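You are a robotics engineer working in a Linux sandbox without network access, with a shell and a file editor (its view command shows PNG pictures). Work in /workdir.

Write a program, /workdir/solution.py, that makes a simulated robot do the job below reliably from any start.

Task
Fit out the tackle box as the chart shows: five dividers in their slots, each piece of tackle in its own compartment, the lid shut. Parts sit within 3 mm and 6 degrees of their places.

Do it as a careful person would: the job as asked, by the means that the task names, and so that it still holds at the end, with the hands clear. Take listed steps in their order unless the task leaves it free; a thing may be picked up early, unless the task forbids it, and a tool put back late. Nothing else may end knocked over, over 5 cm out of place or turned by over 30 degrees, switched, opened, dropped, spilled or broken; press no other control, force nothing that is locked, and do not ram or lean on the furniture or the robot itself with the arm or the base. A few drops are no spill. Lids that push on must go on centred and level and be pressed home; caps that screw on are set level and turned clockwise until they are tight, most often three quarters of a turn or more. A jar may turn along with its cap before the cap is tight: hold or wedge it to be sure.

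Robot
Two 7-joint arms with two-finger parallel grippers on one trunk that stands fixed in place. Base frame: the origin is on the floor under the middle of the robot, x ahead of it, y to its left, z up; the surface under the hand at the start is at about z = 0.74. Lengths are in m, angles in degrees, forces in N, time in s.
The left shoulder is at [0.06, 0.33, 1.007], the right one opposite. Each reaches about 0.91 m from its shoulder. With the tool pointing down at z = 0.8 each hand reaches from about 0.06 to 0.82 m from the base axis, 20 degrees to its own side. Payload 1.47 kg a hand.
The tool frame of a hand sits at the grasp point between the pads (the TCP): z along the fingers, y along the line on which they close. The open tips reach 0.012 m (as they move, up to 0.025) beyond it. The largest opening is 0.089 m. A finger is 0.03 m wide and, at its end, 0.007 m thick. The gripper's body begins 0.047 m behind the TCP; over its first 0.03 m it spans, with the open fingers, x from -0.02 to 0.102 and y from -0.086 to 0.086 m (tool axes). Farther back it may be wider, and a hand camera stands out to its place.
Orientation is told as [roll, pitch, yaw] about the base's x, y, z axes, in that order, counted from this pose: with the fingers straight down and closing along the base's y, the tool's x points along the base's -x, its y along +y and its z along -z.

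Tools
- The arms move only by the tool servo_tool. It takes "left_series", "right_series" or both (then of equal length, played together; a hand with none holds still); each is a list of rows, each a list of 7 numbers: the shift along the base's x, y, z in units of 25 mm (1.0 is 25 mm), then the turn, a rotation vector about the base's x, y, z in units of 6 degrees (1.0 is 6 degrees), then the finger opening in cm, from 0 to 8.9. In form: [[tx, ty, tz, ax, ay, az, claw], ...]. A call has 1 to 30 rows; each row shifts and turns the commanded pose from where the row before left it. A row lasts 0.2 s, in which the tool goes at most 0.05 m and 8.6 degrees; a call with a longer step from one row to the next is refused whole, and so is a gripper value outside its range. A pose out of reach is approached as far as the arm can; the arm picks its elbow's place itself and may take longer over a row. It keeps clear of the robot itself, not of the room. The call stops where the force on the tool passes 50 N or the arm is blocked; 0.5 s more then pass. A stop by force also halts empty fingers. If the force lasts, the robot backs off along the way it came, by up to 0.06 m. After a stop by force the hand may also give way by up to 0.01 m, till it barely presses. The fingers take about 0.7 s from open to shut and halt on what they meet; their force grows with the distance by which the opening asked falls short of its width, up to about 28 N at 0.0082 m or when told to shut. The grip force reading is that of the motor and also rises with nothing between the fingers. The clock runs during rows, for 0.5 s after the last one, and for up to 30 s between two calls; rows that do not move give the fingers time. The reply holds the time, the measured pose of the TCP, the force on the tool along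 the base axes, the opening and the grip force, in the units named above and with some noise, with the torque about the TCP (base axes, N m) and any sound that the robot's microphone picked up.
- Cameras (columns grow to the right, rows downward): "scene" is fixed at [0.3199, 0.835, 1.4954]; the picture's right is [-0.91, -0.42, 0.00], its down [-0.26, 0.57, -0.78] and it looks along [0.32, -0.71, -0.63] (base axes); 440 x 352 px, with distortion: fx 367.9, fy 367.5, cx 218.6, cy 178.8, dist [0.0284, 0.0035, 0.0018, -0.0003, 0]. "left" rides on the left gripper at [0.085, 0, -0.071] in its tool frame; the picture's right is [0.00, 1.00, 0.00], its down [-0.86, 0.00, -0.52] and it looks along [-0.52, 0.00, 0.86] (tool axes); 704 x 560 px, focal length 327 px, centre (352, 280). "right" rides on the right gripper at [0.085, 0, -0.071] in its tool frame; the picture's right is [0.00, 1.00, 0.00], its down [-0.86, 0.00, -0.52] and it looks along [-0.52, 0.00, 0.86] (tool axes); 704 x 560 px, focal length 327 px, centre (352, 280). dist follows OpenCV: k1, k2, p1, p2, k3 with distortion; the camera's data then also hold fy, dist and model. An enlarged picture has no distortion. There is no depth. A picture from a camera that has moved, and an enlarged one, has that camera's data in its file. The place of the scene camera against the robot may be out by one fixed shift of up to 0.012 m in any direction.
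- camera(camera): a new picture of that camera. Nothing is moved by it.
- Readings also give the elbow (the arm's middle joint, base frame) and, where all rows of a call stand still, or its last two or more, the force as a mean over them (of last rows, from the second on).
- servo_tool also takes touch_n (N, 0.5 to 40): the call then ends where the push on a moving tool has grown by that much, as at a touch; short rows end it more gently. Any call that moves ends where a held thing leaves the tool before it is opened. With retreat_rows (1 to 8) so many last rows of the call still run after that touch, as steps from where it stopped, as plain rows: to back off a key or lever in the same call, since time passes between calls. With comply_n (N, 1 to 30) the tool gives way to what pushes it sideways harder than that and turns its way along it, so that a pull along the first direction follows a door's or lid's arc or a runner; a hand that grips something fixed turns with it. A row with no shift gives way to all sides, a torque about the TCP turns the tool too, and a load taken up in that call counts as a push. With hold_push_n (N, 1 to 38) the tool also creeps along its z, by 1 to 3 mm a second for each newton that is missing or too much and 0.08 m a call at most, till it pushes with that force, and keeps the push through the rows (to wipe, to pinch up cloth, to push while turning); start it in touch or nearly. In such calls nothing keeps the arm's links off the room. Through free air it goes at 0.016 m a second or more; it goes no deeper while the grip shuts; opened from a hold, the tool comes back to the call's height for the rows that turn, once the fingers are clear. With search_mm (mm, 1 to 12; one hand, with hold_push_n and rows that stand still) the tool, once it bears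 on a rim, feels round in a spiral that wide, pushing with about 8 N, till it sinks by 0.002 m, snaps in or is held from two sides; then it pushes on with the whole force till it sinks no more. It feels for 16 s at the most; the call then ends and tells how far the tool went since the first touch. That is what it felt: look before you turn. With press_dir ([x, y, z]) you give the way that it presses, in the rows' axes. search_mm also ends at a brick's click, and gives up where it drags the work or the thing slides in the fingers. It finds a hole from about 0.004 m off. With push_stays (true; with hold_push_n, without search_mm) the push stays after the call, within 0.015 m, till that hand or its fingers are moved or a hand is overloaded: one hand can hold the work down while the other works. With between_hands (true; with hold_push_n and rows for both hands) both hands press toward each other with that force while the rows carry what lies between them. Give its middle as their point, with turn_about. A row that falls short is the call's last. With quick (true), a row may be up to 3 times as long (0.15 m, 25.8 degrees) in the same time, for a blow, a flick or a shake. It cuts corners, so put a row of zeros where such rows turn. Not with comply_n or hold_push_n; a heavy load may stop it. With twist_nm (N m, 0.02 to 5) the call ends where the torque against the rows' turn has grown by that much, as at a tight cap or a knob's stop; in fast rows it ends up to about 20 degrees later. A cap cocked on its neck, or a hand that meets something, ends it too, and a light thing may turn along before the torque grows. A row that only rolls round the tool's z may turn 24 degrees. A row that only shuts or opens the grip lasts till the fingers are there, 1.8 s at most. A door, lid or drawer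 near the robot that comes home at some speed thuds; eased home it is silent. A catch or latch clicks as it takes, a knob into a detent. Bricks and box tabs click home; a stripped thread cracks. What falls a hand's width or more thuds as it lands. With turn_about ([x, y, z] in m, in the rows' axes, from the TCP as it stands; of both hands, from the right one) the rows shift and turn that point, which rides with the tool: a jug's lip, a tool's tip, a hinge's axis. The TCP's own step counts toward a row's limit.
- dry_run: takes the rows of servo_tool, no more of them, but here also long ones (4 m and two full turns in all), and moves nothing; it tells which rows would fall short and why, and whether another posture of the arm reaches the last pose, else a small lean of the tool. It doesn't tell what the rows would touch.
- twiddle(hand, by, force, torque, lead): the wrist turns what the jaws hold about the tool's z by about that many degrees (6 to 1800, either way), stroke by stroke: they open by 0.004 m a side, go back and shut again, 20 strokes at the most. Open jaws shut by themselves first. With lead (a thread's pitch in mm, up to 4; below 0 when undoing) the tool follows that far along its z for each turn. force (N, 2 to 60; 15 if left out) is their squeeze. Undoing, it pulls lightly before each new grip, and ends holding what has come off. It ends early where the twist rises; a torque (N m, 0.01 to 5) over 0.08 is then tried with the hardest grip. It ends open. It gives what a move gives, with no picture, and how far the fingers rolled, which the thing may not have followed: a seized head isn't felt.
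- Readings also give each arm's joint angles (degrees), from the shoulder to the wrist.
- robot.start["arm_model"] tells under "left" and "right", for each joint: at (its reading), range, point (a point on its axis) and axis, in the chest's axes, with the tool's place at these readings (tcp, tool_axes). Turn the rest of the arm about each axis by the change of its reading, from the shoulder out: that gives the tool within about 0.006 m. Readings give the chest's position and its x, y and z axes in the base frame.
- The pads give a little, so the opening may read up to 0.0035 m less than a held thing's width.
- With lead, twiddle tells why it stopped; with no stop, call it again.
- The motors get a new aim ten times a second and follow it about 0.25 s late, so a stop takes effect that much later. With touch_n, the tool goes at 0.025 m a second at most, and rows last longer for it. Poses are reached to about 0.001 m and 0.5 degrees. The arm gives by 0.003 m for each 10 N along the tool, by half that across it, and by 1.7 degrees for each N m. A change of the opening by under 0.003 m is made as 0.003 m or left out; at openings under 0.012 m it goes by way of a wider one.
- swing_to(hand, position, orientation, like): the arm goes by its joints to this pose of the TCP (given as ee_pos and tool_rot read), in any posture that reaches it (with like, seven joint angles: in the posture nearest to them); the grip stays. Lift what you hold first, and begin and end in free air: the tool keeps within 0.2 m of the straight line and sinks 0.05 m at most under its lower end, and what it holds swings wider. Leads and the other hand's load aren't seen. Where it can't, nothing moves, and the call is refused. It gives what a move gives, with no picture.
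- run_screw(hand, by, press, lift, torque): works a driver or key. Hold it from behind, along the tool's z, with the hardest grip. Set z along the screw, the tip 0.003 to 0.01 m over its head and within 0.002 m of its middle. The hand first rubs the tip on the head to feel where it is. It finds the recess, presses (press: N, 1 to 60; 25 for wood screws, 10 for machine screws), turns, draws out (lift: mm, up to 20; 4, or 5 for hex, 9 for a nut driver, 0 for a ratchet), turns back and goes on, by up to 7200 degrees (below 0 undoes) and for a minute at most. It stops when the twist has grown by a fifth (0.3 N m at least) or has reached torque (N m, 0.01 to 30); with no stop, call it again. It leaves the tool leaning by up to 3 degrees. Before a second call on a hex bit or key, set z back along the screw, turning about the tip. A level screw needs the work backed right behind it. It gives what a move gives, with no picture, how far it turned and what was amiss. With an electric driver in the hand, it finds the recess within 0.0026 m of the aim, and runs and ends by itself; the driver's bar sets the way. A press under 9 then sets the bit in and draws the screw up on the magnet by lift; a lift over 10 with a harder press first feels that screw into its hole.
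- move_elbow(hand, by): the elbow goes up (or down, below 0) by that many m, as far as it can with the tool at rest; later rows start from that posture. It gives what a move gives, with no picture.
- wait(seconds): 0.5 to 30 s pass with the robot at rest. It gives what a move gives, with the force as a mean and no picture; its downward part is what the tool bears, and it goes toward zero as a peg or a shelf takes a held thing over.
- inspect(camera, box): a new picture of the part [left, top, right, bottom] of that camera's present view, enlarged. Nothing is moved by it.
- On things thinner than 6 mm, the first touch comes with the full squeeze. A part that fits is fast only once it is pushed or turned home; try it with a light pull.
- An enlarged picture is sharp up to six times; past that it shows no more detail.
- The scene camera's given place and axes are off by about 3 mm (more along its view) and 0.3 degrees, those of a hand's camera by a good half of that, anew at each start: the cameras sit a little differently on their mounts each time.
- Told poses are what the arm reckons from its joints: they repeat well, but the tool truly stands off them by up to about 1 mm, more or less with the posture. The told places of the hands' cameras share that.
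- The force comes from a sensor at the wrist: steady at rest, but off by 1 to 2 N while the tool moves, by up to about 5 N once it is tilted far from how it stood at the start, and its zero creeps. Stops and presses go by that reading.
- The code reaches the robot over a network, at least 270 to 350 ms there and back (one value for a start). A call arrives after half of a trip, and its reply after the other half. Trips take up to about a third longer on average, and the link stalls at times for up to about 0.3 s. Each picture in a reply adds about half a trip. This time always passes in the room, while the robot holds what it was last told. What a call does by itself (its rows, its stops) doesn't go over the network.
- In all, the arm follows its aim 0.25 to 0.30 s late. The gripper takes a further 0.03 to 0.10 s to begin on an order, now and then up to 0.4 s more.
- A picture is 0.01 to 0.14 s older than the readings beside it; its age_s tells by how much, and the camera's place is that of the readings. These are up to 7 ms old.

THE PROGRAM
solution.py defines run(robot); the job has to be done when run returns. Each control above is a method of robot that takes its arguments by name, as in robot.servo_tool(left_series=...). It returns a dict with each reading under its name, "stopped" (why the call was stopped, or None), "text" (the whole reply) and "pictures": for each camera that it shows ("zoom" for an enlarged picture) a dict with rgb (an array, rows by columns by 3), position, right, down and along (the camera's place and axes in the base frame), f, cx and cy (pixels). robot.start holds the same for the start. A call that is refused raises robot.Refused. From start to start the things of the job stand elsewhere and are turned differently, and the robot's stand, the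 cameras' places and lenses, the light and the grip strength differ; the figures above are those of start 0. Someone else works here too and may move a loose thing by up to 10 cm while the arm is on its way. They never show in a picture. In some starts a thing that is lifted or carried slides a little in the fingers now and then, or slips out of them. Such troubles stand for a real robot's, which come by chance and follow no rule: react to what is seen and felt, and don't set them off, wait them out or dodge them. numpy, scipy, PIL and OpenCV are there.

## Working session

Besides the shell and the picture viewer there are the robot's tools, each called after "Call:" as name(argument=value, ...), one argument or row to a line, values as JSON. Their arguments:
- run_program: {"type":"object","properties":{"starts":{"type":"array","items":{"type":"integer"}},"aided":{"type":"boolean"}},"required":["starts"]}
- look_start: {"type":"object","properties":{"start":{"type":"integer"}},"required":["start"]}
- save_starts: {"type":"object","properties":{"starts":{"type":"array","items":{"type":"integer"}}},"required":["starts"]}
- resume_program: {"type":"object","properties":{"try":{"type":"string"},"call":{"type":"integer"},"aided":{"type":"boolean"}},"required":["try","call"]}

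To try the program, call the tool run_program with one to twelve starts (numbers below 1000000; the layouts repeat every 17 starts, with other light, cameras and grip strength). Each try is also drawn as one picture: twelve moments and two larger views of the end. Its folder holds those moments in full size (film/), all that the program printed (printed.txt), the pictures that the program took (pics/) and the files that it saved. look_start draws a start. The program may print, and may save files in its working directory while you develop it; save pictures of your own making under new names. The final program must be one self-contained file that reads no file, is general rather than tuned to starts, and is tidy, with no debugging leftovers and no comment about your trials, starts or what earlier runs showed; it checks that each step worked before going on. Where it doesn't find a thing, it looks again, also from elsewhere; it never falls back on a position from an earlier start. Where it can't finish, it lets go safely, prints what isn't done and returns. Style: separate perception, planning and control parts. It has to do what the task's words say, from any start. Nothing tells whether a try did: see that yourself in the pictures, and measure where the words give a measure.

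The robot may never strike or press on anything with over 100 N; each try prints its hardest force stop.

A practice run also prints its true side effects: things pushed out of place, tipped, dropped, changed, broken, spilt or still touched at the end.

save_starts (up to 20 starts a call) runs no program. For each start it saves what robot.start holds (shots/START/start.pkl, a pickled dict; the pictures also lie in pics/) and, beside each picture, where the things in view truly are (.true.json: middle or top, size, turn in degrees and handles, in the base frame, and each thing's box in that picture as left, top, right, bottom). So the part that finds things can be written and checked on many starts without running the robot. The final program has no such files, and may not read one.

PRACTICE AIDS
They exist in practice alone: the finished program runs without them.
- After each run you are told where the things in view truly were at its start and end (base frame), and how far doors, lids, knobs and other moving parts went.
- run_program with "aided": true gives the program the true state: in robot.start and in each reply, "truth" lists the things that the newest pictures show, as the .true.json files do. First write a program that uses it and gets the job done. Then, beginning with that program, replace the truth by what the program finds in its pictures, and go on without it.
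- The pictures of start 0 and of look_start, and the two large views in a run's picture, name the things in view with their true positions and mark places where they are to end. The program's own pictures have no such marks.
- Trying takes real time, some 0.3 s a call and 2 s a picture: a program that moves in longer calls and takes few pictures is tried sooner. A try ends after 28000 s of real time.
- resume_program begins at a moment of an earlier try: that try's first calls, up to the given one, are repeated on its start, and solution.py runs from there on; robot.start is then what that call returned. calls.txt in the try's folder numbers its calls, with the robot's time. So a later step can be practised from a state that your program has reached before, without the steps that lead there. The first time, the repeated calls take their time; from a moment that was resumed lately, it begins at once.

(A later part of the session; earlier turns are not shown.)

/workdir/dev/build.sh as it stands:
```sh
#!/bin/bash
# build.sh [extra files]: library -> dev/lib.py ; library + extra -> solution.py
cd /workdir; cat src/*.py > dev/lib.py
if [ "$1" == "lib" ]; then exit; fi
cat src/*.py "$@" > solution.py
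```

View /workdir/dev/a.png

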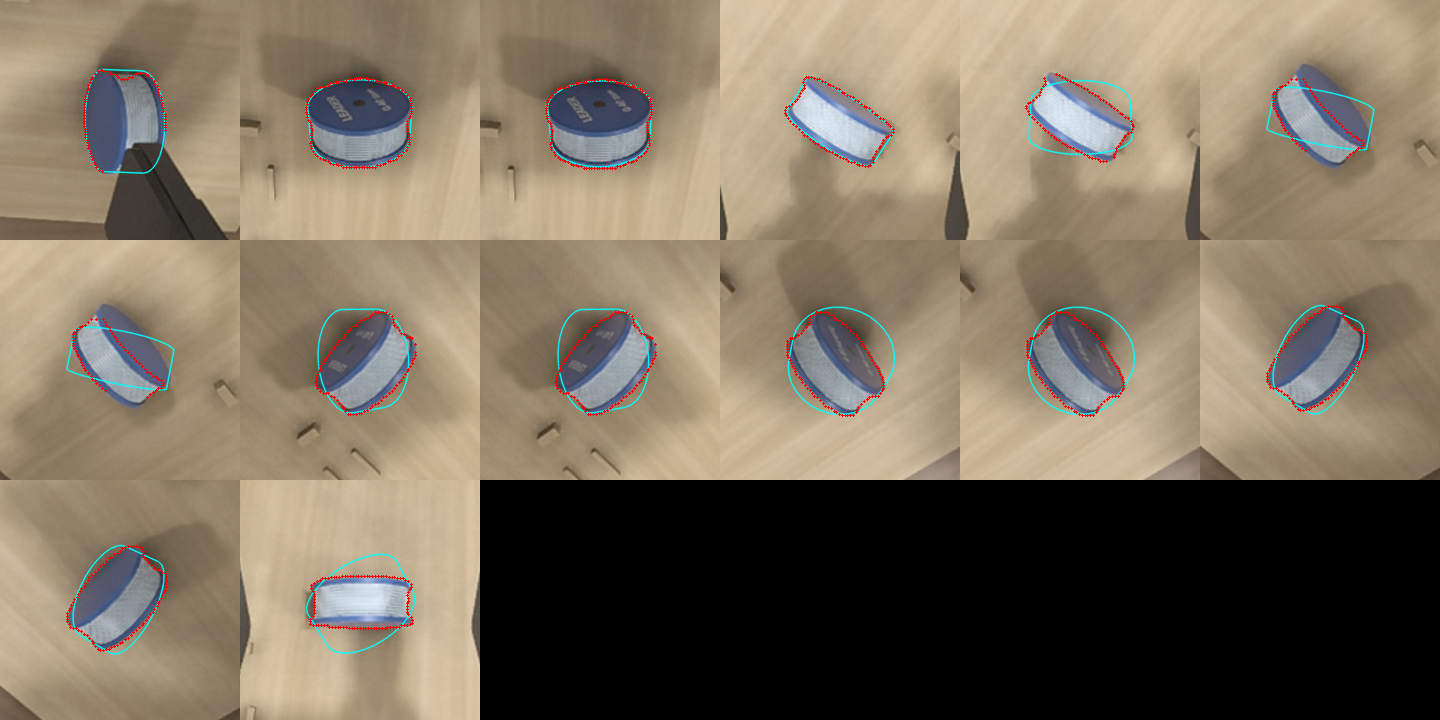

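```bash
cd /workdir && wc -l src/*.py && cat src/a_head.py src/b_models.py
```

```text
   126 src/a_head.py
   295 src/b_models.py
    86 src/c_view.py
   145 src/d_box.py
   397 src/e_things.py
   127 src/f_chart.py
   109 src/j_plan.py
   459 src/k_scene.py
   150 src/l_moves.py
   213 src/m_control.py
   287 src/n_scout.py
   199 src/p_handle.py
   197 src/q_job.py
  2790 total
"""Fits out a tackle box as its chart shows: dividers, then tackle, then the lid.

The file has six parts: geometry, the models of the things, perception, planning, control, and the job itself.
Lengths are in metres and angles in degrees.
"""
import heapq
from collections import Counter
from dataclasses import dataclass, field, replace
from functools import cached_property, lru_cache, partial, reduce
from itertools import islice, product, takewhile

import cv2
import numpy as np
from scipy import ndimage
from scipy.optimize import least_squares, linear_sum_assignment
from scipy.spatial import ConvexHull
from scipy.spatial.transform import Rotation

# ======================================================================================================================
# Geometry
# ======================================================================================================================

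UP = np.array([0.0, 0.0, 1.0])
FINGERS_DOWN = np.diag([-1.0, 1.0, -1.0])


def turn(vector):
    """The rotation matrix of a rotation vector."""
    return cv2.Rodrigues(np.radians(np.asarray(vector, float)))[0]


def turn_vector(matrix):
    return Rotation.from_matrix(matrix).as_rotvec(degrees=True)


def spin(yaw):
    return turn(UP * yaw)


def unit(vector):
    return np.asarray(vector, float) / np.linalg.norm(vector)


def wrap(angle, period=360.0):
    return (angle + period / 2) % period - period / 2


def cross(a, b):
    return np.array([a[1] * b[2] - a[2] * b[1], a[2] * b[0] - a[0] * b[2], a[0] * b[1] - a[1] * b[0]])


def angle_between(a, b):
    return float(np.degrees(np.arctan2(np.linalg.norm(cross(a, b)), np.dot(a, b))))


def heading(vector):
    return float(np.degrees(np.arctan2(vector[1], vector[0])))


def swing(source, target):
    """The shortest rotation vector that takes one direction to another."""
    axis = cross(source, target)
    return axis / max(np.linalg.norm(axis), 1e-12) * angle_between(source, target)


def grid(*axes):
    return np.stack(np.meshgrid(*axes, indexing="ij"), -1).reshape(-1, len(axes))


@dataclass(frozen=True, eq=False)
class Pose:
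    """A frame: its origin p and the matrix R whose columns are its axes."""
    p: np.ndarray = field(default_factory=lambda: np.zeros(3))
    R: np.ndarray = field(default_factory=lambda: np.eye(3))

    def __matmul__(self, other):
        return Pose(self.p + self.R @ other.p, self.R @ other.R)

    def inverse(self):
        return Pose(-self.R.T @ self.p, self.R.T)

    def apply(self, points):
        return np.asarray(points, float) @ self.R.T + self.p

    def local(self, points):
        return (np.asarray(points, float) - self.p) @ self.R

    def shifted(self, vector):
        return Pose(self.p + vector, self.R)

    def turned(self, vector):
        """Turned about its own origin by a rotation vector given in the base's axes."""
        return Pose(self.p, turn(vector) @ self.R)

    def raised(self, height):
        return self.shifted(UP * height)

    def at_height(self, z):
        return self.raised(z - self.p[2])

    def turned_about(self, point, vector):
        return Pose(point + turn(vector) @ (self.p - point), turn(vector) @ self.R)

    def apart(self, other):
        """The distance and the angle between two poses."""
        return float(np.linalg.norm(self.p - other.p)), float(np.linalg.norm(turn_vector(self.R @ other.R.T)))

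    @property
    def yaw(self):
        return heading(self.R[:, 0])


def level_pose(x, y, z, yaw):
    return Pose(np.array([x, y, z], float), spin(yaw))


def tool_pose(position, yaw=0.0, pitch=0.0, roll=0.0):
    """A tool pose with the fingers down; a positive pitch swings the finger tips toward the hand camera's side."""
    return Pose(np.array(position, float), spin(yaw) @ turn([0, pitch, 0]) @ turn([roll, 0, 0]) @ FINGERS_DOWN)


def lean_and_yaw(matrix):
    """Splits a tool's orientation into a yaw of the upright tool and a lean (a rotation vector) after it."""
    lean = swing(-UP, matrix[:, 2])
    return lean, heading((turn(-lean) @ matrix @ FINGERS_DOWN)[:, 0])


# ======================================================================================================================
# Models of the things and of the hand
# ======================================================================================================================

TABLE_Z = 0.74
WORK_AREA = np.array([[0.15, -0.75], [0.92, 0.6]])

# The box's frame lies in the middle of its rim, x toward the hinge and y to the left.
BOX_HALF = np.array([0.0825, 0.116])
BOX_HEIGHT = 0.036
WALL = 0.003
LANES, SLOTS = 3, 5
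LANE_PITCH = (2 * BOX_HALF[0] - WALL) / LANES
SLOT_PITCH = 2 * (BOX_HALF[1] - WALL) / (SLOTS + 1)
RIM_Z = TABLE_Z + BOX_HEIGHT
FLOOR_Z = TABLE_Z + 0.0035


def lane_x(lane):
    """Lanes count from the front."""
    return (lane - (LANES - 1) / 2) * LANE_PITCH


def slot_y(slot):
    """Slots count from 1 at the left; 0 and SLOTS + 1 are the end walls."""
    return ((SLOTS + 1) / 2 - slot) * SLOT_PITCH


WIDE_OPEN = 0.0888
CAMERA = Pose(np.array([0.085, 0.0, -0.071]), turn([0, -31.1, 0]) @ spin(90))


def tip_reach(gap):
    """How far the finger tips stand out beyond the TCP; they swing on links."""
    return float(np.sqrt(0.055 ** 2 - (gap / 2 - 0.009) ** 2)) - 0.0299


@dataclass(frozen=True, eq=False)
class Block:
    """A cuboid: the pose of its middle and its half sizes."""
    pose: Pose
    half: np.ndarray

    @staticmethod
    def spanning(low, high, frame=Pose()):
        low, high = np.array(low, float), np.array(high, float)
        return Block(frame @ Pose((low + high) / 2), np.abs(high - low) / 2)

    def moved(self, frame):
        return Block(frame @ self.pose, self.half)

    def distance(self, points):
        """How far one point, or each of a list of points, lies outside the block; below 0 inside it."""
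        excess = np.ascontiguousarray((np.abs(self.pose.local(points)) - self.half).T)
        return np.sqrt((np.maximum(excess, 0) ** 2).sum(0)) + np.minimum(excess.max(0), 0)

    def entry(self, origin, rays):
        """After how many of its lengths each ray from the origin enters the block; infinite where it misses."""
        start, along = self.pose.local(origin), rays @ self.pose.R + 1e-12
        first, second = (-self.half - start) / along, (self.half - start) / along
        near, far = np.minimum(first, second).max(-1), np.maximum(first, second).min(-1)
        return np.where((near <= far) & (near > 0), near, np.inf)

    def grown(self, margin):
        return Block(self.pose, self.half + margin)

    def corners(self):
        return self.pose.apply(grid([-1, 1], [-1, 1], [-1, 1]) * self.half)

    def surface(self, spacing):
        points = grid(*(np.linspace(-1, 1, int(np.ceil(2 * half / spacing)) + 1) for half in self.half))
        return self.pose.apply(points[np.abs(points).max(1) > 0.999] * self.half)


PAD_HALF = 0.015


def finger_blocks(gap):
    """The fingers in the tool frame: a plate with a narrower bar on its back, which tapers toward the tip."""
    tip, pad = tip_reach(gap), gap / 2
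    layers = ((PAD_HALF, 0, 0.0075, 0), (0.009, 0.0075, 0.01, 0.0015), (0.009, 0.01, 0.0137, 0.006))
    return [Block.spanning((-width, side * (pad + inner), tip - low), (width, side * (pad + outer), tip - 0.044))
            for side in (-1, 1) for width, inner, outer, low in layers]


def body_blocks(gap):
    """The rest of the hand in the tool frame: links, housing, wrist and camera."""
    tip, pad, elbow = tip_reach(gap), gap / 2, 0.054 + 0.37 * gap
    blocks = [Block.spanning((-0.027, -0.054, -0.045), (0.027, 0.054, -0.080)),
              Block.spanning((-0.057, -0.050, -0.080), (0.045, 0.050, -0.150)),
              Block.spanning((-0.050, -0.050, -0.150), (0.050, 0.050, -0.290)),
              Block.spanning((0.045, -0.016, -0.064), (0.104, 0.016, -0.125))]
    for side in (-1, 1):
        blocks += [Block.spanning((-0.015, side * pad, tip - 0.039), (0.015, side * (pad + 0.018), tip - 0.070)),
                   Block.spanning((-0.009, side * pad, tip - 0.049), (0.009, side * (pad + 0.028), tip - 0.070)),
                   Block.spanning((-0.008, side * pad, tip - 0.057), (0.008, side * (pad + 0.038), tip - 0.080)),
                   Block.spanning((-0.008, side * 0.04, tip - 0.066), (0.008, side * elbow, tip - 0.095))]
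    return blocks


def hand_blocks(tool, gap):
    return [block.moved(tool) for block in finger_blocks(gap) + body_blocks(gap)]


def floor_block(box):
    return Block.spanning((*-BOX_HALF, -BOX_HEIGHT), (*BOX_HALF, FLOOR_Z - RIM_Z), box)


def wall_blocks(box):
    x, y = BOX_HALF
    spans = [((middle - WALL / 2, -y, -BOX_HEIGHT), (middle + WALL / 2, y, 0))
             for middle in lane_x(np.arange(LANES + 1) - 0.5)]
    spans += [((-x, side * y, -BOX_HEIGHT), (x, side * (y - WALL), 0)) for side in (-1, 1)]
    return [Block.spanning(low, high, box) for low, high in spans]


def rib_blocks(box):
    """The pairs of ribs that form the slots."""
    return [Block(box @ Pose(np.array([x, y, -BOX_HEIGHT / 2 - 0.001])), np.array([0.0045, 0.004, BOX_HEIGHT / 2]))
            for x, y in grid(lane_x(np.arange(LANES + 1) - 0.5), slot_y(np.arange(1, SLOTS + 1)))]


LID_OPEN = 125.0
HINGE = np.array([0.084, 0.0, 0.001])
LID_LENGTH, TAB_END = 0.167, 0.180


def lid_frame(box, angle):
    """The lid's frame: the origin on the hinge, the lid along -x."""
    return box @ Pose(HINGE, turn([0, angle, 0]))


def lid_blocks(box, angle=LID_OPEN):
    frame = lid_frame(box, angle)
    return [Block.spanning((0, -BOX_HALF[1], -0.001), (-LID_LENGTH, BOX_HALF[1], 0.003), frame),
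            Block.spanning((-LID_LENGTH, -0.02, -0.001), (-TAB_END, 0.02, 0.004), frame)]


def spindle(profile, flatness=1.0):
    """Points on a body along x, from its half widths in mm at places along it."""
    angles = np.linspace(0, 2 * np.pi, 16, endpoint=False)
    return np.array([(x, width * np.cos(angle), flatness * width * np.sin(angle))
                     for x, width in profile.items() for angle in angles]) / 1000


def drum(profile):
    """Points on a body round z, from its radii in mm at heights along it."""
    angles = np.linspace(0, 2 * np.pi, 32, endpoint=False)
    return np.array([(radius * np.cos(angle), radius * np.sin(angle), z)
                     for z, radius in profile.items() for angle in angles]) / 1000


def slab(*size):
    return grid([-1, 1], [-1, 1], [-1, 1]) * size / 2000


def lure(profile):
    return spindle(profile, 8 / max(profile.values()))


@dataclass(frozen=True)
class Hold:
    """A place for the pads on a thing, with a cost for choosing it.

    The finger tips reach past the thing's middle by the bite. Lengthwise the pads are centred on the place or, with a
    side of -1 or 1, begin there and lie wholly on that side of it.
    """
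    bite: float
    place: float = 0.0
    side: int = 0
    cost: float = 0.0


def lure_holds(tails, waist):
    """Fingers fit into a lane only round a lure's thin tail; its waist serves for moving it on the table."""
    return (*(Hold(0.006, place, -1, cost) for place, cost in zip(tails, (0, 1, 8))), Hold(0.0055, waist, 0, 3))


@dataclass(frozen=True, eq=False)
class Kind:
    """A kind of thing: its convex parts, and the ranges of hue, saturation and value of its own colour.

    A long thing has x toward its head or its white stem, a round one z along its axis, a plate y through its faces.
    A mottled thing shows its colours on at least the coloured share of its outline, round the mark along its x.
    It lies at the pitch. The shades are its colours where it mirrors a lamp or lies in the dark. An eye is given by its
    place along x, how far to either side it may show, and the colour of its ring.
    """
    name: str
    form: str
    parts: tuple
    colour: tuple
    holds: tuple = ()
    mottled: bool = True
    coloured: float = 0.3
    mark: float = 0.0
    pitch: float = 0.0
    shades: tuple = ()
    eye: tuple = None

    @cached_property
    def points(self):
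        return np.concatenate(self.parts)

    @cached_property
    def half(self):
        return np.abs(self.points).max(0)

    @cached_property
    def faces(self):
        return [np.unique(ConvexHull(part).equations.round(6), axis=0) for part in self.parts]

    @cached_property
    def skin(self):
        """Points about a millimetre apart along all of the thing's edges."""
        edges = [part[[face[corner - 1], face[corner]]] for part in self.parts for face in ConvexHull(part).simplices
                 for corner in range(3)]
        points = np.concatenate([np.linspace(*edge, int(np.linalg.norm(edge[1] - edge[0]) / 0.001) + 2)
                                 for edge in edges])
        return points[np.unique(points.round(3), axis=0, return_index=True)[1]]

    @cached_property
    def rough_skin(self):
        return self.skin[np.unique(np.round(self.skin / 0.004), axis=0, return_index=True)[1]]

    def resting(self, pose, z):
        """The pose at that height at which the thing's lowest point lies on the level z."""
        return pose.raised(z - pose.apply(self.points)[:, 2].min())


MINNOW = Kind("minnow", "long", (lure({45: 2, 38: 5.5, 30: 8.3, 20: 9.9, 10: 10.2, 0: 9.6, -10: 8.2, -45: 2}),),
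              ((100, 150), (0.3, 1), (0.12, 1)), lure_holds((-0.02, -0.014, -0.029), 0.008))
PENCIL = Kind("pencil", "long",
              (lure({46: 2.5, 38: 5.5, 28: 8, 15: 9.6, 0: 10.5, -12: 10.2, -24: 8.6, -35: 6.1, -46: 2}),),
              ((300, 345), (0.16, 1), (0.15, 1)),
              (*lure_holds((-0.022, -0.027, -0.034), -0.003), Hold(0.006, 0.022, 1, 1)),
              eye=(0.034, 0.003, ((15, 75), (0.08, 0.6), (0.1, 1))))
CRANK = Kind("crank", "long", (lure({25: 2, 21: 7.5, 15: 10.8, 8: 12.3, 1: 12.5, -8: 11, -17: 7.5, -29: 2}),),
             ((19, 31), (0.62, 1), (0.2, 1)), lure_holds((-0.007, -0.0095, -0.017), 0.002),
             shades=(((22, 38), (0.54, 1), (0.88, 1)),), eye=(0.015, 0.006, ((35, 75), (0.15, 0.55), (0.1, 1))))
POPPER = Kind("popper", "long", (lure({40: 11, 10: 11.5, 0: 11, -10: 9.3, -20: 7, -40: 2.3}),),
              ((347, 369), (0.42, 1), (0.12, 1)), lure_holds((-0.019, -0.014, -0.027), 0.005), mark=-0.005)
FLOAT = Kind("float", "long", (spindle({27: 1.3, 10: 4.8, -2: 7.5, -10: 8.8, -15: 8.8, -22: 6, -26: 2}),
                               spindle({50: 1.3, 20: 1.3}), spindle({-20: 2, -50: 2})),
             ((6, 20), (0.58, 1), (0.2, 1)),
             (Hold(0.0055, -0.002), Hold(0.0055, -0.009, 0, 0.5), Hold(0.0055, 0.004, 1, 4), Hold(0.0035, 0.013, 1, 8)),
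             coloured=0.18, mark=-0.026, pitch=7.0)
SINKER = Kind("sinker", "round", (drum({-11.5: 9, -3: 11.15, 1: 10.4, 6: 8, 11: 3.5}),),
              ((0, 360), (0, 0.17), (0.1, 0.62)), (Hold(0.0058),), coloured=0.4)
TUB = Kind("bead tub", "round", (drum({-11: 12, 5.5: 12}), drum({5.5: 13, 11: 13})), ((240, 290), (0.3, 1), (0.08, 1)),
           (Hold(-0.0062, cost=1), Hold(0.002)), coloured=0.2)
SPOOL = Kind("leader spool", "round", (drum({-8: 21, 8: 21}),), ((200, 235), (0.35, 1), (0.1, 1)), (Hold(0.002),))
SNUG = (SINKER, CRANK)  # The fingers that hold these fill a lane from wall to wall.
TACKLE = (MINNOW, PENCIL, CRANK, POPPER, SINKER, TUB, FLOAT, SPOOL)

DIVIDER = Kind("divider", "plate", (slab(50, 3, 31),), ((30, 50), (0.54, 1), (0.18, 1)), (Hold(0.001),), mottled=False,
               shades=(((35, 55), (0.425, 1), (0.66, 1)), ((30, 50), (0.7, 1), (0.08, 1))))
SHINING_EDGE = ((36, 66), (0.12, 1), (0.6, 1))
DIVIDER_COUNT = 5
DRAWING_HALF = np.array([0.1125, 0.16])
TABLE_WOOD = ((14, 30), (0.12, 0.65), (0.12, 1))
LIGHT_WOOD = ((30, 45), (0.15, 1), (0.15, 1))
BOARD = Kind("tackle board", "board", (slab(220, 230, 12),), LIGHT_WOOD, mottled=False)
RACK = Kind("divider rack", "board", (slab(100, 200, 12),), LIGHT_WOOD, mottled=False)
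BOARD_Z = TABLE_Z + 2 * BOARD.half[2]

TABLE = Block.spanning((0.1, -1.5, 0), (1.5, 1.5, TABLE_Z))
RACK_PITCH, RAIL_HEIGHT = 0.04, 0.008


def board_blocks(board):
    """The tackle board with the rails and pegs of its cradle."""
    top = BOARD.half[2]
    return ([Block(board, BOARD.half)]
            + [Block.spanning((x - 0.002, 0.029, top), (x + 0.002, 0.053, top + 0.005), board) for x in (0.018, 0.038)]
            + [Block.spanning((0.022, y - 0.003, top), (0.036, y + 0.003, top + 0.007), board) for y in (0.007, 0.09)])


def rack_places(rack):
    """The poses in which dividers stand in the rack."""
    return [rack @ Pose(np.array([0, RACK_PITCH * (place - (DIVIDER_COUNT - 1) / 2), RACK.half[2] + DIVIDER.half[2]]))
            for place in range(DIVIDER_COUNT)]


def rack_blocks(rack):
    """The rack with a pair of rails at each place."""
    low = -DIVIDER.half[2]
    return [Block(rack, RACK.half)] + [
        Block.spanning((-0.029, side * 0.0025, low), (0.029, side * 0.0065, low + RAIL_HEIGHT), place)
        for place in rack_places(rack) for side in (-1, 1)]


def divider_seat(box, lane, slot):
    return box @ Pose(np.array([lane_x(lane), slot_y(slot), FLOOR_Z - RIM_Z + DIVIDER.half[2]]))
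```

```bash
cd /workdir && cat src/e_things.py && cat dev/t_fl.py
```

```text
# ---- Loose things ----------------------------------------------------------------------------------------------------

@dataclass(eq=False)
class Sighting:
    """Where a thing was seen, and how well its outline there matches the views (0 to 1; 0 for a mere guess)."""
    kind: Kind
    pose: Pose
    match: float = 0.0
    views: tuple = ()

    def adopt(self, other):
        self.pose, self.match, self.views = other.pose, other.match, other.views

    def distance(self, points):
        local = self.pose.local(points)
        return np.min([(local @ faces[:, :3].T + faces[:, 3]).max(-1) for faces in self.kind.faces], 0)


def outlines(view, kind, pose):
    """The convex outline of each of the thing's parts in the picture."""
    pixels = [view.project(pose.apply(part)) for part in kind.parts]
    return [part[cv2.convexHull(part.astype(np.float32), returnPoints=False)[:, 0]] for part in pixels]


def outline_distance(view, kind, pose, pixels):
    """How far, in mm, the pixels lie outside the thing's outline."""
    distances = []
    for corners in outlines(view, kind, pose):
        normals = (np.roll(corners, -1, 0) - corners) @ [[0, -1], [1, 0]]
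        normals /= np.linalg.norm(normals, axis=1, keepdims=True) + 1e-9
        distances.append((pixels @ normals.T - (corners * normals).sum(1)).max(1))
    return np.min(distances, 0) * 1000 * view.depth(pose.p) / view.focal


def drawn(view, kind, pose, margin=0.0):
    """The mask of the pixels that the thing, grown by a margin, would cover."""
    mask, width = np.zeros(view.val.shape, np.uint8), round(2 * margin * view.focal / max(view.depth(pose.p), 0.03))
    for corners in outlines(view, kind, pose):
        corners = np.round(np.clip(corners, -4000, 4000) * 8).astype(np.int32)
        cv2.fillConvexPoly(mask, corners, 1, shift=3)
        if width > 1:
            cv2.polylines(mask, [corners], True, 1, width, shift=3)
    return mask > 0


def disc(pixels):
    return cv2.getStructuringElement(cv2.MORPH_ELLIPSE, (2 * int(max(pixels, 1)) + 1,) * 2)


def silhouette(view, kind, pose, reach):
    """The mask of what shows of the thing within reach of where it is expected.

    That is its own colour, and whatever is joined to it and unlike the ground round about.
    """
    near = drawn(view, kind, pose, reach)
    own = near & view.own_colour(kind)
    mask = own.copy()
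    if kind.mottled and own.any() and not near.all():
        ring, ground = drawn(view, kind, pose, reach + 0.005) & ~near, np.zeros((TINTS, TINTS), np.float32)
        np.add.at(ground, tuple(view.tint[ring].T), 1)
        common = cv2.GaussianBlur(ground, (0, 0), 1) > 0.002 * ground.sum()
        mask[near] |= ndimage.distance_transform_edt(~common)[tuple(view.tint[near].T)] > 1.5
        mask[near] |= (view.sat[near] < 0.16) & (view.val[near] > 1.3 * np.percentile(view.val[ring], 80))
    size = view.focal / max(view.depth(pose.p), 0.03) / 1000
    mask = cv2.morphologyEx(cv2.medianBlur(mask.astype(np.uint8), 3), cv2.MORPH_CLOSE, disc(size))
    _, labels = cv2.connectedComponents(mask)
    votes = np.bincount(labels[own & drawn(view, kind, pose, reach / 2)], minlength=2)
    votes[0] = 0
    return np.isin(labels, np.flatnonzero(votes > 0.05 * votes.max()))


def border(view, kind, pose, reach, blocks):
    """Up to some 120 pixels on the true border of the thing's silhouette."""
    contours, _ = cv2.findContours(silhouette(view, kind, pose, reach).astype(np.uint8), cv2.RETR_EXTERNAL,
                                   cv2.CHAIN_APPROX_NONE)
    pixels = np.concatenate([np.zeros((0, 1, 2), int), *contours])[:, 0]
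    inner = cv2.erode(drawn(view, kind, pose, reach).astype(np.uint8), disc(1))
    pixels = pixels[inner[pixels[:, 1], pixels[:, 0]] > 0][::len(pixels) // 120 + 1].astype(float)
    return pixels[is_shown(view, kind, pose, pixels, blocks)]


def is_shown(view, kind, pose, pixels, blocks):
    """At which of the pixels nothing stands between the camera and the thing."""
    front = Block(pose, kind.half).grown(0.004).entry(view.camera.p, view.rays(pixels)) + 0.007
    return ~view.hidden(pixels, np.minimum(front, view.depth(pose.p) + min(kind.half[1:].max(), 0.01)), blocks)


def overlap(view, kind, pose, blocks):
    """The shares of the thing's outline that show its colours and its silhouette, and that should show it."""
    model, seen = drawn(view, kind, pose), silhouette(view, kind, pose, 0.008)
    white = np.zeros_like(model)
    if kind.form == "long" and seen.any():  # A dark back looks like shade, a white belly like the floor.
        level = np.median(view.val[seen])
        white = model & (view.sat < 0.16) & (view.val > max(0.9 * level, 0.45))
        seen |= white | (model & (view.val < 0.5 * level))
    if kind.form != "plate":
        seen = ndimage.binary_fill_holes(seen)
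    rows, columns = np.nonzero(model | seen)
    stride = len(rows) // 1500 + 1
    shown = is_shown(view, kind, pose, np.column_stack([columns, rows])[::stride].astype(float), blocks)
    at = rows[::stride][shown], columns[::stride][shown]
    whole = max(model.sum(), *(cv2.contourArea(corners.astype(np.float32)) for corners in outlines(view, kind, pose)))
    own = (model & view.own_colour(kind))[at].sum()
    return np.array([own + min(white[at].sum(), 2 * own), (model & seen)[at].sum(), shown.sum()]) * stride / (whole + 1)


def match(views, kind, pose, blocks=()):
    coloured, common, union = np.sum([overlap(view, kind, pose, blocks) for view in views], 0)
    return float(min(common, coloured / kind.coloured) / (union + 0.08))


def fit_thing(views, kind, guess, slack, blocks=(), reaches=(0.012, 0.004), axes=None):
    """The sighting near a guess whose outline fits the views.

    slack tells how far off the guess may be, in mm along and degrees about the axes (its own if none are given).
    """
    axes = guess.R if axes is None else axes

    def pose(v):
        return guess.turned(axes @ v[3:]).shifted(axes @ v[:3] / 1000)

    def misfit(v):
        off = np.concatenate([outline_distance(view, kind, pose(v), pixels) for view, pixels in zip(views, borders)])
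        return np.concatenate([soft * np.arcsinh(off / soft), 2 * v / slack])

    values, views = np.zeros(6), [view for view in views if view.faces(guess.p, kind.half.max())]
    for reach in reaches:
        borders, soft = [border(view, kind, pose(values), reach, blocks) for view in views], 125 * reach
        if sum(map(len, borders)) < 12:
            return Sighting(kind, guess)
        values = least_squares(lambda v: misfit(v - 100), values + 100, method="lm", diff_step=1e-4, xtol=1e-5,
                               ftol=1e-3, max_nfev=150).x - 100
    return Sighting(kind, pose(values), match(views, kind, pose(values), blocks), tuple(views))


LYING_SLACK = np.array([20, 20, 0.05, 0.1, 0.1, 20])


def slack_of(kind, views):
    """How far off a guess at a thing that lies about may be; one view alone tells little about its height."""
    slack = {"long": [20, 20, 4, 3, 10, 30], "round": [20, 20, 4, 12, 12, 5], "plate": [20, 20, 4, 10, 10, 30],
             "board": [50, 50, 0.1, 0.1, 0.1, 30]}[kind.form]
    return np.array(slack, float) * (1 if len(views) > 1 else np.array([1, 1, 0.1, 0.3, 0.3, 1]))


def postures(kind, middle, yaw):
    """The ways in which a thing may lie whose colour shows round a middle, stretched along a yaw."""
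    if kind.form == "long":
        return [level_pose(*middle, yaw + flip) @ Pose(np.array([-kind.mark, 0, 0])) for flip in (0, 180)]
    if kind.form == "round":
        tilts = [(way, 30 if kind is SPOOL else 90) for way in range(0, 360, 60)]
        tilts += [(way, 90) for way in range(0, 180, 45) if kind is SPOOL]
        return [Pose(middle)] + [Pose(middle, spin(way) @ turn([0, tilt, 0])) for way, tilt in tilts]
    return [level_pose(*middle, yaw), *(Pose(middle, spin(yaw + way) @ turn([90, 0, 0])) for way in (0, 90))]


def colour_patches(view, kind, blocks=()):
    """The middle, on the level at which things lie, and the yaw of each patch of the kind's colour and size."""
    own = cv2.morphologyEx(view.own_colour(kind).astype(np.uint8), cv2.MORPH_OPEN, np.ones((2, 2)))
    _, labels, stats, middles = cv2.connectedComponentsWithStats(cv2.morphologyEx(own, cv2.MORPH_CLOSE, disc(1)))
    level, found = BOARD_Z + 0.004, []
    for index in np.flatnonzero(stats[1:, cv2.CC_STAT_AREA] > 20) + 1:
        middle = view.on_level(middles[index], level)
        depth = view.depth(middle)
        share = stats[index, cv2.CC_STAT_AREA] * (depth / view.focal) ** 2 / (4 * np.prod(np.sort(kind.half)[1:]))
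        least = 0.025 if kind.form == "long" else 0.2 * kind.coloured
        if (least < share < 2 and (WORK_AREA[0] < middle[:2]).all() and (middle[:2] < WORK_AREA[1]).all()
                and not view.hidden(middles[index][None], depth, blocks)[0]):
            points = view.on_level(np.argwhere(labels == index)[:, ::-1], level)
            found.append((points.mean(0), heading(np.linalg.eigh(np.cov(points[:, :2].T))[1][:, 1]), share))
    return [patch[:2] for patch in sorted(found, key=lambda patch: abs(np.log(patch[2] / 0.7)))[:6]]


def label_votes(views, tub):
    """How much more the end of the tub toward its z looks like the one with the white label than the other does."""
    votes = 0.0
    for view, end in product(views, (-1, 1)):
        spots = tub.apply(grid(*[np.linspace(-0.006, 0.006, 5)] * 2, [end * TUB.half[2]]))
        facing = end * tub.R[:, 2] @ unit(view.camera.p - spots[12])
        if facing > 0.15 and not view.hidden(view.project(spots), view.depth(spots)).all():
            votes += end * facing * (view.sample(view.sat < 0.25, spots).mean() - 0.3)
    return votes


def eye_votes(views, kind, pose):
    """How much more the end of a lure toward its x looks like the one with the eye than the other does."""
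    votes, (place, across, colour) = 0.0, kind.eye
    for view, end in product(views, (-1, 1)):
        spots = grid(end * place + np.linspace(-0.006, 0.006, 13), np.linspace(-across, across, 11), [0.0])
        spots = pose.apply(spots) + 0.005 * unit(view.camera.p - pose.p)
        ring = view.colour(*colour) & (view.val > 0.85 * np.median(view.sample(view.val, spots)))
        votes += end * view.sample(ring, spots).mean()
    return votes


def right_way_round(views, thing):
    """The sighting, turned end for end if its marks call for that where its outline doesn't tell."""
    if thing.kind is TUB and label_votes(views, thing.pose) < 0:
        return replace(thing, pose=thing.pose @ Pose(R=turn([180, 0, 0])))
    if thing.kind.eye and eye_votes(views, thing.kind, thing.pose) < -0.02:
        return replace(thing, pose=thing.pose @ Pose(R=spin(180)))
    return thing


def search_thing(views, kind, blocks=()):
    """The sightings, best first, that fit the patches of the kind's colour in the views."""
    sightings = []
    for view in views[::-1]:
        for middle, yaw in colour_patches(view, kind, blocks):
            if any(sighting.match > 0.75 and drawn(view, kind, sighting.pose)[tuple(view.pixel(middle)[::-1])]
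                   for sighting in sightings):
                continue
            guesses = postures(kind, middle, yaw)[:1 if kind.form == "round" else None]
            rough = [fit_thing([view], kind, guess, slack_of(kind, [view]), blocks, (0.012,)) for guess in guesses]
            fits = [fit_thing(views, kind, one.pose, slack_of(kind, views), blocks, (0.02, 0.008, 0.004))
                    for one in rough if one.match > 0.35]
            if fits and kind.form == "round" and fits[0].match > 0.5:
                tilted = [fit_thing(views, kind, guess, slack_of(kind, views), blocks, (0.006, 0.004))
                          for guess in postures(kind, fits[0].pose.p, yaw)[1:]]
                fits += [replace(one, match=one.match - 0.01) for one in tilted]
            sightings += [one for one in fits if kind is not FLOAT or one.pose.local(middle)[0] < kind.mark / 3]
    return sorted((right_way_round(views, sighting) for sighting in sightings), key=lambda sighting: -sighting.match)


def sight_again(views, thing, others, blocks):
    """The best sighting in the views of a thing that is expected at a pose among other things, or None.

    A thing that was just set down most likely lies as it was left.
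    """
    kind = thing.kind
    near = [fit_thing(views, kind, thing.pose, slack_of(kind, views), blocks)]
    if kind is DIVIDER:
        near.append(fit_thing(views, kind, flattened(kind, thing.pose), LYING_SLACK, blocks, (0.012, 0.004), np.eye(3)))
    near = max(near, key=lambda one: one.match)
    trust = 0.15 if thing.match == 0 and kind is not DIVIDER and near.pose.apart(thing.pose)[0] < 0.008 else 0.02
    found = [one for one in search_thing(views, kind, blocks)
             if one.pose.apart(thing.pose)[0] < 0.2 and not any(is_part_of(one, other) for other in others)]
    if kind is DIVIDER and near.match > 0.68:  # Others of its kind may stand near by.
        found = [one for one in found if one.pose.apart(near.pose)[0] < 0.02]
    best = max([near, *found], key=lambda one: one.match + trust * (one is near))
    if best.match + trust * (best is near) < 0.52:
        return None
    return right_way_round(views, best)


def flattened(kind, pose):
    """The pose turned the shortest way to one in which the thing can lie or stand on level ground."""
    if kind.form == "long":
        return level_pose(*pose.p, pose.yaw) @ Pose(R=turn([0, kind.pitch, 0]))
    axes = pose.R.T[2 if kind.form == "round" else 0:]
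    return pose.turned(swing(max([*axes, *-axes], key=lambda axis: axis[2]), UP))


def settle(views, thing, levels, blocks):
    """The sighting refined by knowing that a thing lies on one of the levels, and flat unless it looks otherwise."""
    kind, pose = thing.kind, thing.pose
    flat = flattened(kind, pose)
    if kind.form == "long":
        pose = level_pose(*pose.p, pose.yaw) @ Pose(R=turn([0, np.degrees(np.arcsin(-pose.R[2, 0])), 0]))
    tilt = flat.apart(pose)[1]
    if tilt < 35 and (kind is DIVIDER or len(levels) == 1):
        lying = max((fit_thing(views, kind, kind.resting(flat, level), LYING_SLACK, blocks, (0.007, 0.004), np.eye(3))
                     for level in levels), key=lambda one: one.match)
        if lying.match > thing.match - 0.04:
            return lying
    if tilt < (30 if kind is SINKER else 12 if kind.form == "round" else 4):
        pose = flat
    lowest = pose.apply(kind.points)[:, 2].min()
    level = min(levels, key=lambda z: abs(z + 0.001 - lowest))
    lying, gap = fit_lying(views, kind, kind.resting(pose, level), blocks), abs(level + 0.001 - lowest)
    return lying if gap < 0.0045 or (gap < 0.01 and lying.match > thing.match - 0.08) else thing


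def fit_lying(views, kind, pose, blocks):
    """The sighting near a pose whose height and tilt are known."""
    return fit_thing(views, kind, pose, LYING_SLACK, blocks, (0.004,), np.eye(3))


def sight_in_place(views, thing, blocks):
    """The sighting of a thing if the views show it about where it was seen before, else None."""
    kind = thing.kind
    now = fit_thing(views, kind, thing.pose, slack_of(kind, views[:1]), blocks, (0.007, 0.004))
    shift, angle = now.pose.apart(thing.pose)
    shows = now.match > (0.2 if kind is DIVIDER else min(0.45, 0.7 * thing.match))
    return now if shows and shift < 0.007 and (angle < 12 or kind.form == "round") else None


def sight_held(views, kind, expected, axes, blocks):
    """The sighting of a thing between fingers that close along the y of the axes, along which it can't slide.

    Tackle is partly hidden or shaded there; it counts as having slid only where the views leave no doubt.
    """
    seen = fit_thing(views, kind, expected, np.array([8, 0.7, 8, 1.5, 10, 1.5]), blocks, (0.012, 0.005, 0.0025), axes)
    unmoved = Sighting(kind, expected, match(views, kind, expected, blocks))
    shift, angle = seen.pose.apart(expected)
    plain = seen.match > unmoved.match + 0.1 and (kind.form == "round" or shift > 0.0065 or angle > 8)
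    return seen if seen.match > 0.5 and (plain or kind is DIVIDER) else unmoved


def is_gone(views, thing, blocks):
    """Whether the views show the place of an earlier sighting without the thing."""
    facing = [view for view in views if view.faces(thing.pose.p, 0.0)]
    coloured, _, shown = sum((overlap(view, thing.kind, thing.pose, blocks) for view in facing), np.zeros(3))
    return thing.match == 0 or (shown > 0.6 and coloured < 0.3 * thing.kind.coloured * shown)


def is_part_of(thing, other):
    """Whether a sighting merely shows a part of another, better seen thing."""
    inside = other.distance(thing.pose.apply(thing.kind.rough_skin)) < 0.003
    return other.kind is not thing.kind and other.match > thing.match - 0.05 and inside.mean() > 0.55


def distinct(things):
    """The sightings without those that repeat an earlier one."""
    return [thing for number, thing in enumerate(things)
            if all(thing.pose.apart(earlier.pose)[0] > 0.025 for earlier in things[:number])]


def sight_racked(views, rack, place, blocks):
    """The sighting of a divider at a place in the rack. It may lean there; the fingers will set it upright."""
    blocks = [*blocks, *rack_blocks(rack)[1:],
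              *(Block(other, DIVIDER.half) for other in rack_places(rack) if other.apart(place)[0] > RACK_PITCH / 2)]
    foot = Pose(np.array([0, 0, 0.004 - DIVIDER.half[2]]))
    guess = max((place @ foot @ Pose(R=turn([lean, 0, 0])) @ foot.inverse() for lean in (0, -10, 10)),
                key=lambda pose: match(views, DIVIDER, pose, blocks))
    seen = fit_thing(views, DIVIDER, guess, np.array([4, 1, 0.05, 3, 0.1, 0.5]), blocks, (0.006, 0.003))
    along, across, _ = place.local((seen.pose @ foot).p)
    return replace(seen, pose=place.shifted(along * place.R[:, 0]), match=seen.match * (abs(across) < 0.0035))


def is_seated(views, seat, blocks):
    """Whether the views show a divider's top edge just where it lies when the divider is right down in a seat."""
    edge, verdicts = seat.apply(grid(np.linspace(-0.018, 0.018, 9), [0.0], [DIVIDER.half[2]])), []
    for view in views:
        across = unit(cross(seat.R[:, 0], view.camera.p - edge[4]))
        across *= np.copysign(1, across[2])
        shown = edge[~view.hidden(view.project(edge), view.depth(edge) - 0.004, blocks)]
        if len(shown) > 4:
            margin = 0.003 + DIVIDER.half[1] * abs(across @ seat.R[:, 1]) + 2 * view.depth(edge[4]) / view.focal
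            on = view.sample(view.own_colour(DIVIDER) | view.colour(*SHINING_EDGE), shown - 0.001 * across[2] * across)
            beyond = view.sample(view.own_colour(DIVIDER), shown + margin * across)
            verdicts.append(on.mean() > 0.5 and beyond.mean() < 0.3)
    return bool(verdicts) and all(verdicts)


def lid_angle(views, box):
    """How far the lid stands open, by where its tab shows; None if it doesn't."""
    tab = grid(np.linspace(-TAB_END + 0.002, -LID_LENGTH - 0.002, 4), np.linspace(-0.017, 0.017, 9), [0.002])
    angles = np.arange(0, 131.0)
    points = np.array([lid_frame(box, angle).apply(tab) for angle in angles])
    shares = [view.sample(view.own_colour(DIVIDER), points).mean(1) for view in views]
    score = np.mean(shares, 0)
    return float(angles[score > score.max() - 0.05].mean()) if score.max() > 0.3 else None


PLAN_CELL = 0.003


def plan_of(views, colour, z, blocks=()):
    """A plan of the level z over the work area: 1 where most of the views that show a place show that colour there."""
    axes = [np.arange(low, high, PLAN_CELL) for low, high in WORK_AREA.T]
    points = np.pad(grid(*axes), ((0, 0), (0, 1)), constant_values=z)
    votes = sum((view.sample(view.colour(*colour), points, 0.5) - 0.5) * (view.depth(points) > 0.05)
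                * ~view.hidden(view.project(points), view.depth(points), blocks) for view in views)
    return (votes > 0.1).reshape(len(axes[0]), -1).astype(np.uint8)


def bare_table(views):
    """A plan that tells how far round each place the views show nothing but the table's top."""
    plan = cv2.morphologyEx(plan_of(views, TABLE_WOOD, TABLE_Z), cv2.MORPH_CLOSE, disc(1))
    return ndimage.distance_transform_edt(np.pad(plan, 1))[1:-1, 1:-1] * PLAN_CELL


def find_board(views, kind, known, blocks):
    """The pose of a board of light wood: the known one, if any, unless the views clearly show another."""
    plan, cell = plan_of(views, LIGHT_WOOD, BOARD_Z, blocks), PLAN_CELL
    plan = cv2.morphologyEx(cv2.morphologyEx(plan, cv2.MORPH_CLOSE, disc(1)), cv2.MORPH_OPEN, disc(3))
    sightings = []
    for contour in cv2.findContours(plan, cv2.RETR_EXTERNAL, cv2.CHAIN_APPROX_NONE)[0]:
        if 0.4 < cv2.contourArea(contour) * cell ** 2 / (4 * kind.half[0] * kind.half[1]) < 1.7:
            middle, _, yaw = cv2.minAreaRect((contour[:, 0, ::-1] * cell + WORK_AREA[0]).astype(np.float32))
            sightings += [fit_thing(views, kind, level_pose(*middle, BOARD_Z - kind.half[2], wrap(yaw + way, 180)),
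                                    slack_of(kind, views), blocks, (0.03, 0.012, 0.004)) for way in (0, 90)]
    best, least = max(sightings, key=lambda sighting: sighting.match, default=None), 0.6
    if best and known is not None and best.pose.apart(known)[0] > 0.01:
        facing = [view for view in views if view.faces(known.p, kind.half.max())]
        least = max(least, match(facing, kind, known, blocks) + 0.1 if facing else 0.0)
    return best.pose if best and best.match > least else known


def follow_board(views, kind, pose, blocks):
    """The pose of a board that was seen before, refined if the views show it there."""
    if pose is None or not any(view.faces(pose.p, 0.0) for view in views):
        return pose
    seen = fit_thing(views, kind, pose, np.array([5, 5, 0.1, 0.1, 0.1, 3]), blocks)
    return seen.pose if seen.match > 0.78 else pose
import os; os.environ['OMP_NUM_THREADS']='1'
from t_drop import *
ims=[]; run='036_start45'
have=sorted(int(f[1:-4]) for f in os.listdir('/workdir/runs/'+run) if f.endswith('.pkl') and f[0]=='v')
ns=[n for n in have if 722<n<746]+[893]; print(ns)
for pair in zip(ns,ns[1:]):
    vs=V(run,*pair); sc=scene_at(vs[0]); th=sc.things_of(SPOOL)[0]; t=truth_of(vs,SPOOL); bl=sc.screens(th); kind=SPOOL
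    s=sight_again(vs,th,sc.things,bl)
    if s is None: print(pair,None,[(round(x.match,2)) for x in search_thing(vs,kind,bl)]); s2=th
    else:
        s2=FS(sc).come_to_rest(vs,s,bl)
        print(pair,t['centre'],t['tilt'],'got %.2f'%s.match,fmt((s.pose.p-t['centre'])*1000),'t%.0f'%angle_between(s.pose.R[:,2],UP),'rest %.2f'%s2.match,fmt((s2.pose.p-t['centre'])*1000),'t%.0f'%angle_between(s2.pose.R[:,2],UP),[overlap(v,kind,s2.pose,bl).round(2) for v in vs])
    ims+=[drawb(v,kind,s2.pose,bl,0.004,0.05,240) for v in vs]
mont('dev/a.png',ims,6)
```

```bash
cd /workdir && cat src/c_view.py && dev/build.sh lib && cd dev && python3 t_fl.py
```

```text
# ======================================================================================================================
# Perception
# ======================================================================================================================

TINTS = 80


def white_point(picture):
    """A camera's colour cast, from the grey floor in the upper part of one of its pictures."""
    rgb = np.asarray(picture["rgb"], np.float32) / 255
    rgb = cv2.GaussianBlur(rgb[:len(rgb) // 2], (0, 0), 1.5).reshape(-1, 3)
    high, low = rgb.max(1), rgb.min(1)
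    pale = rgb[(high > 0.25) & (high < 0.95) & (low > 0.74 * high)]
    white = np.median(pale, 0) if len(pale) > 500 else np.ones(3, np.float32)
    return white / white.mean()


class View:
    """A hand camera's picture with the camera's pose, corrected for its colour cast and the error of its mount."""

    def __init__(self, picture, side, mount_error, white, hands):
        axes = np.column_stack([picture["right"], picture["down"], picture["along"]])
        self.told = Pose(np.array(picture["position"], float), Rotation.from_matrix(axes).as_matrix())
        self.camera = self.told @ mount_error
        self.focal = float(picture["f"])
        self.centre = np.array([picture["cx"], picture["cy"]], float) - 0.5
        self.rgb = np.minimum(np.asarray(picture["rgb"], np.float32) / 255 / white, 1 / white.max())
        self.hue, self.sat, self.val = cv2.split(cv2.cvtColor(cv2.GaussianBlur(self.rgb, (0, 0), 0.8),
                                                              cv2.COLOR_RGB2HSV))
        self.side, self.hands, self._masks = side, list(hands), {}

    @cached_property
    def tint(self):
        """Each pixel's colour, apart from its brightness, as two indices below TINTS."""
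        level = np.log(cv2.GaussianBlur(self.rgb, (0, 0), 0.8) + 0.04)
        return np.clip((level[..., [0, 2]] - level[..., [1]]) / 0.03 + TINTS / 2, 0, TINTS - 1).astype(np.uint8)

    def project(self, points):
        local = self.camera.local(points)
        return local[..., :2] / np.maximum(local[..., 2:], 1e-3) * self.focal + self.centre

    def rays(self, pixels):
        flat = (np.asarray(pixels, float) - self.centre) / self.focal
        return np.concatenate([flat, np.ones_like(flat[..., :1])], -1) @ self.camera.R.T

    def on_level(self, pixels, z):
        rays = self.rays(pixels)
        return self.camera.p + rays * (z - self.camera.p[2]) / np.minimum(rays[..., 2:], -1e-3)

    def sample(self, image, points, outside=0.0):
        """The image's values where the points appear."""
        pixels = self.project(points)
        return ndimage.map_coordinates(np.asarray(image, np.float32), [pixels[..., 1], pixels[..., 0]], order=1,
                                       cval=outside)

    def hidden(self, pixels, depth, blocks=()):
        """Which pixels lie outside the picture, or show a hand or one of the blocks nearer than the depth."""
        rays, size = self.rays(pixels), np.array(self.val.shape[::-1])
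        result = ((pixels < 2) | (pixels > size - 3)).any(-1)
        for block in [*self.hands, *blocks]:
            result |= block.grown(0.0015).entry(self.camera.p, rays) < depth
        return result

    def pixel(self, point):
        return np.clip(np.round(self.project(point)), 0, np.array(self.val.shape[::-1]) - 1).astype(int)

    def faces(self, point, radius):
        """Whether a ball round the point comes into the picture."""
        depth, outside = self.depth(point), np.linalg.norm(self.project(point) - self.pixel(point))
        return depth > 0.04 and outside < 1 + radius * self.focal / depth

    def depth(self, point):
        return self.camera.local(point)[..., 2]

    def colour(self, hue, sat=(0, 1), val=(0, 1)):
        """The mask of pixels within the given ranges."""
        if (hue, sat, val) not in self._masks:
            self._masks[hue, sat, val] = (((self.hue - hue[0]) % 360 <= hue[1] - hue[0]) & (self.sat >= sat[0])
                                          & (self.sat <= sat[1]) & (self.val >= val[0])
                                          & (np.minimum(self.val, 1) <= val[1]))
        return self._masks[hue, sat, val]

    def own_colour(self, kind):
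        return reduce(np.logical_or, (self.colour(*shade) for shade in kind.shades), self.colour(*kind.colour))

[725, 728, 732, 735, 739, 742, 745, 893]
(725, 728) [0.609, -0.296, 0.773] 90 got 0.90 -0.4,0.2,0.4 t92 rest 0.91 -0.4,0.3,0.2 t92 [array([0.36, 0.64, 0.69]), array([0.5 , 0.99, 1.02])]
(728, 732) [0.609, -0.296, 0.773] 90 got 0.91 -0.4,-0.2,1.0 t90 rest 0.91 -0.3,-0.1,0.0 t90 [array([0.51, 0.99, 1.04]), array([0.17, 0.97, 1.04])]
(732, 735) None [0.4]
(735, 739) None [0.45, 0.41]
(739, 742) None [0.38, 0.36]
(742, 745) None [0.44, 0.4]
(745, 893) None [0.38]
```

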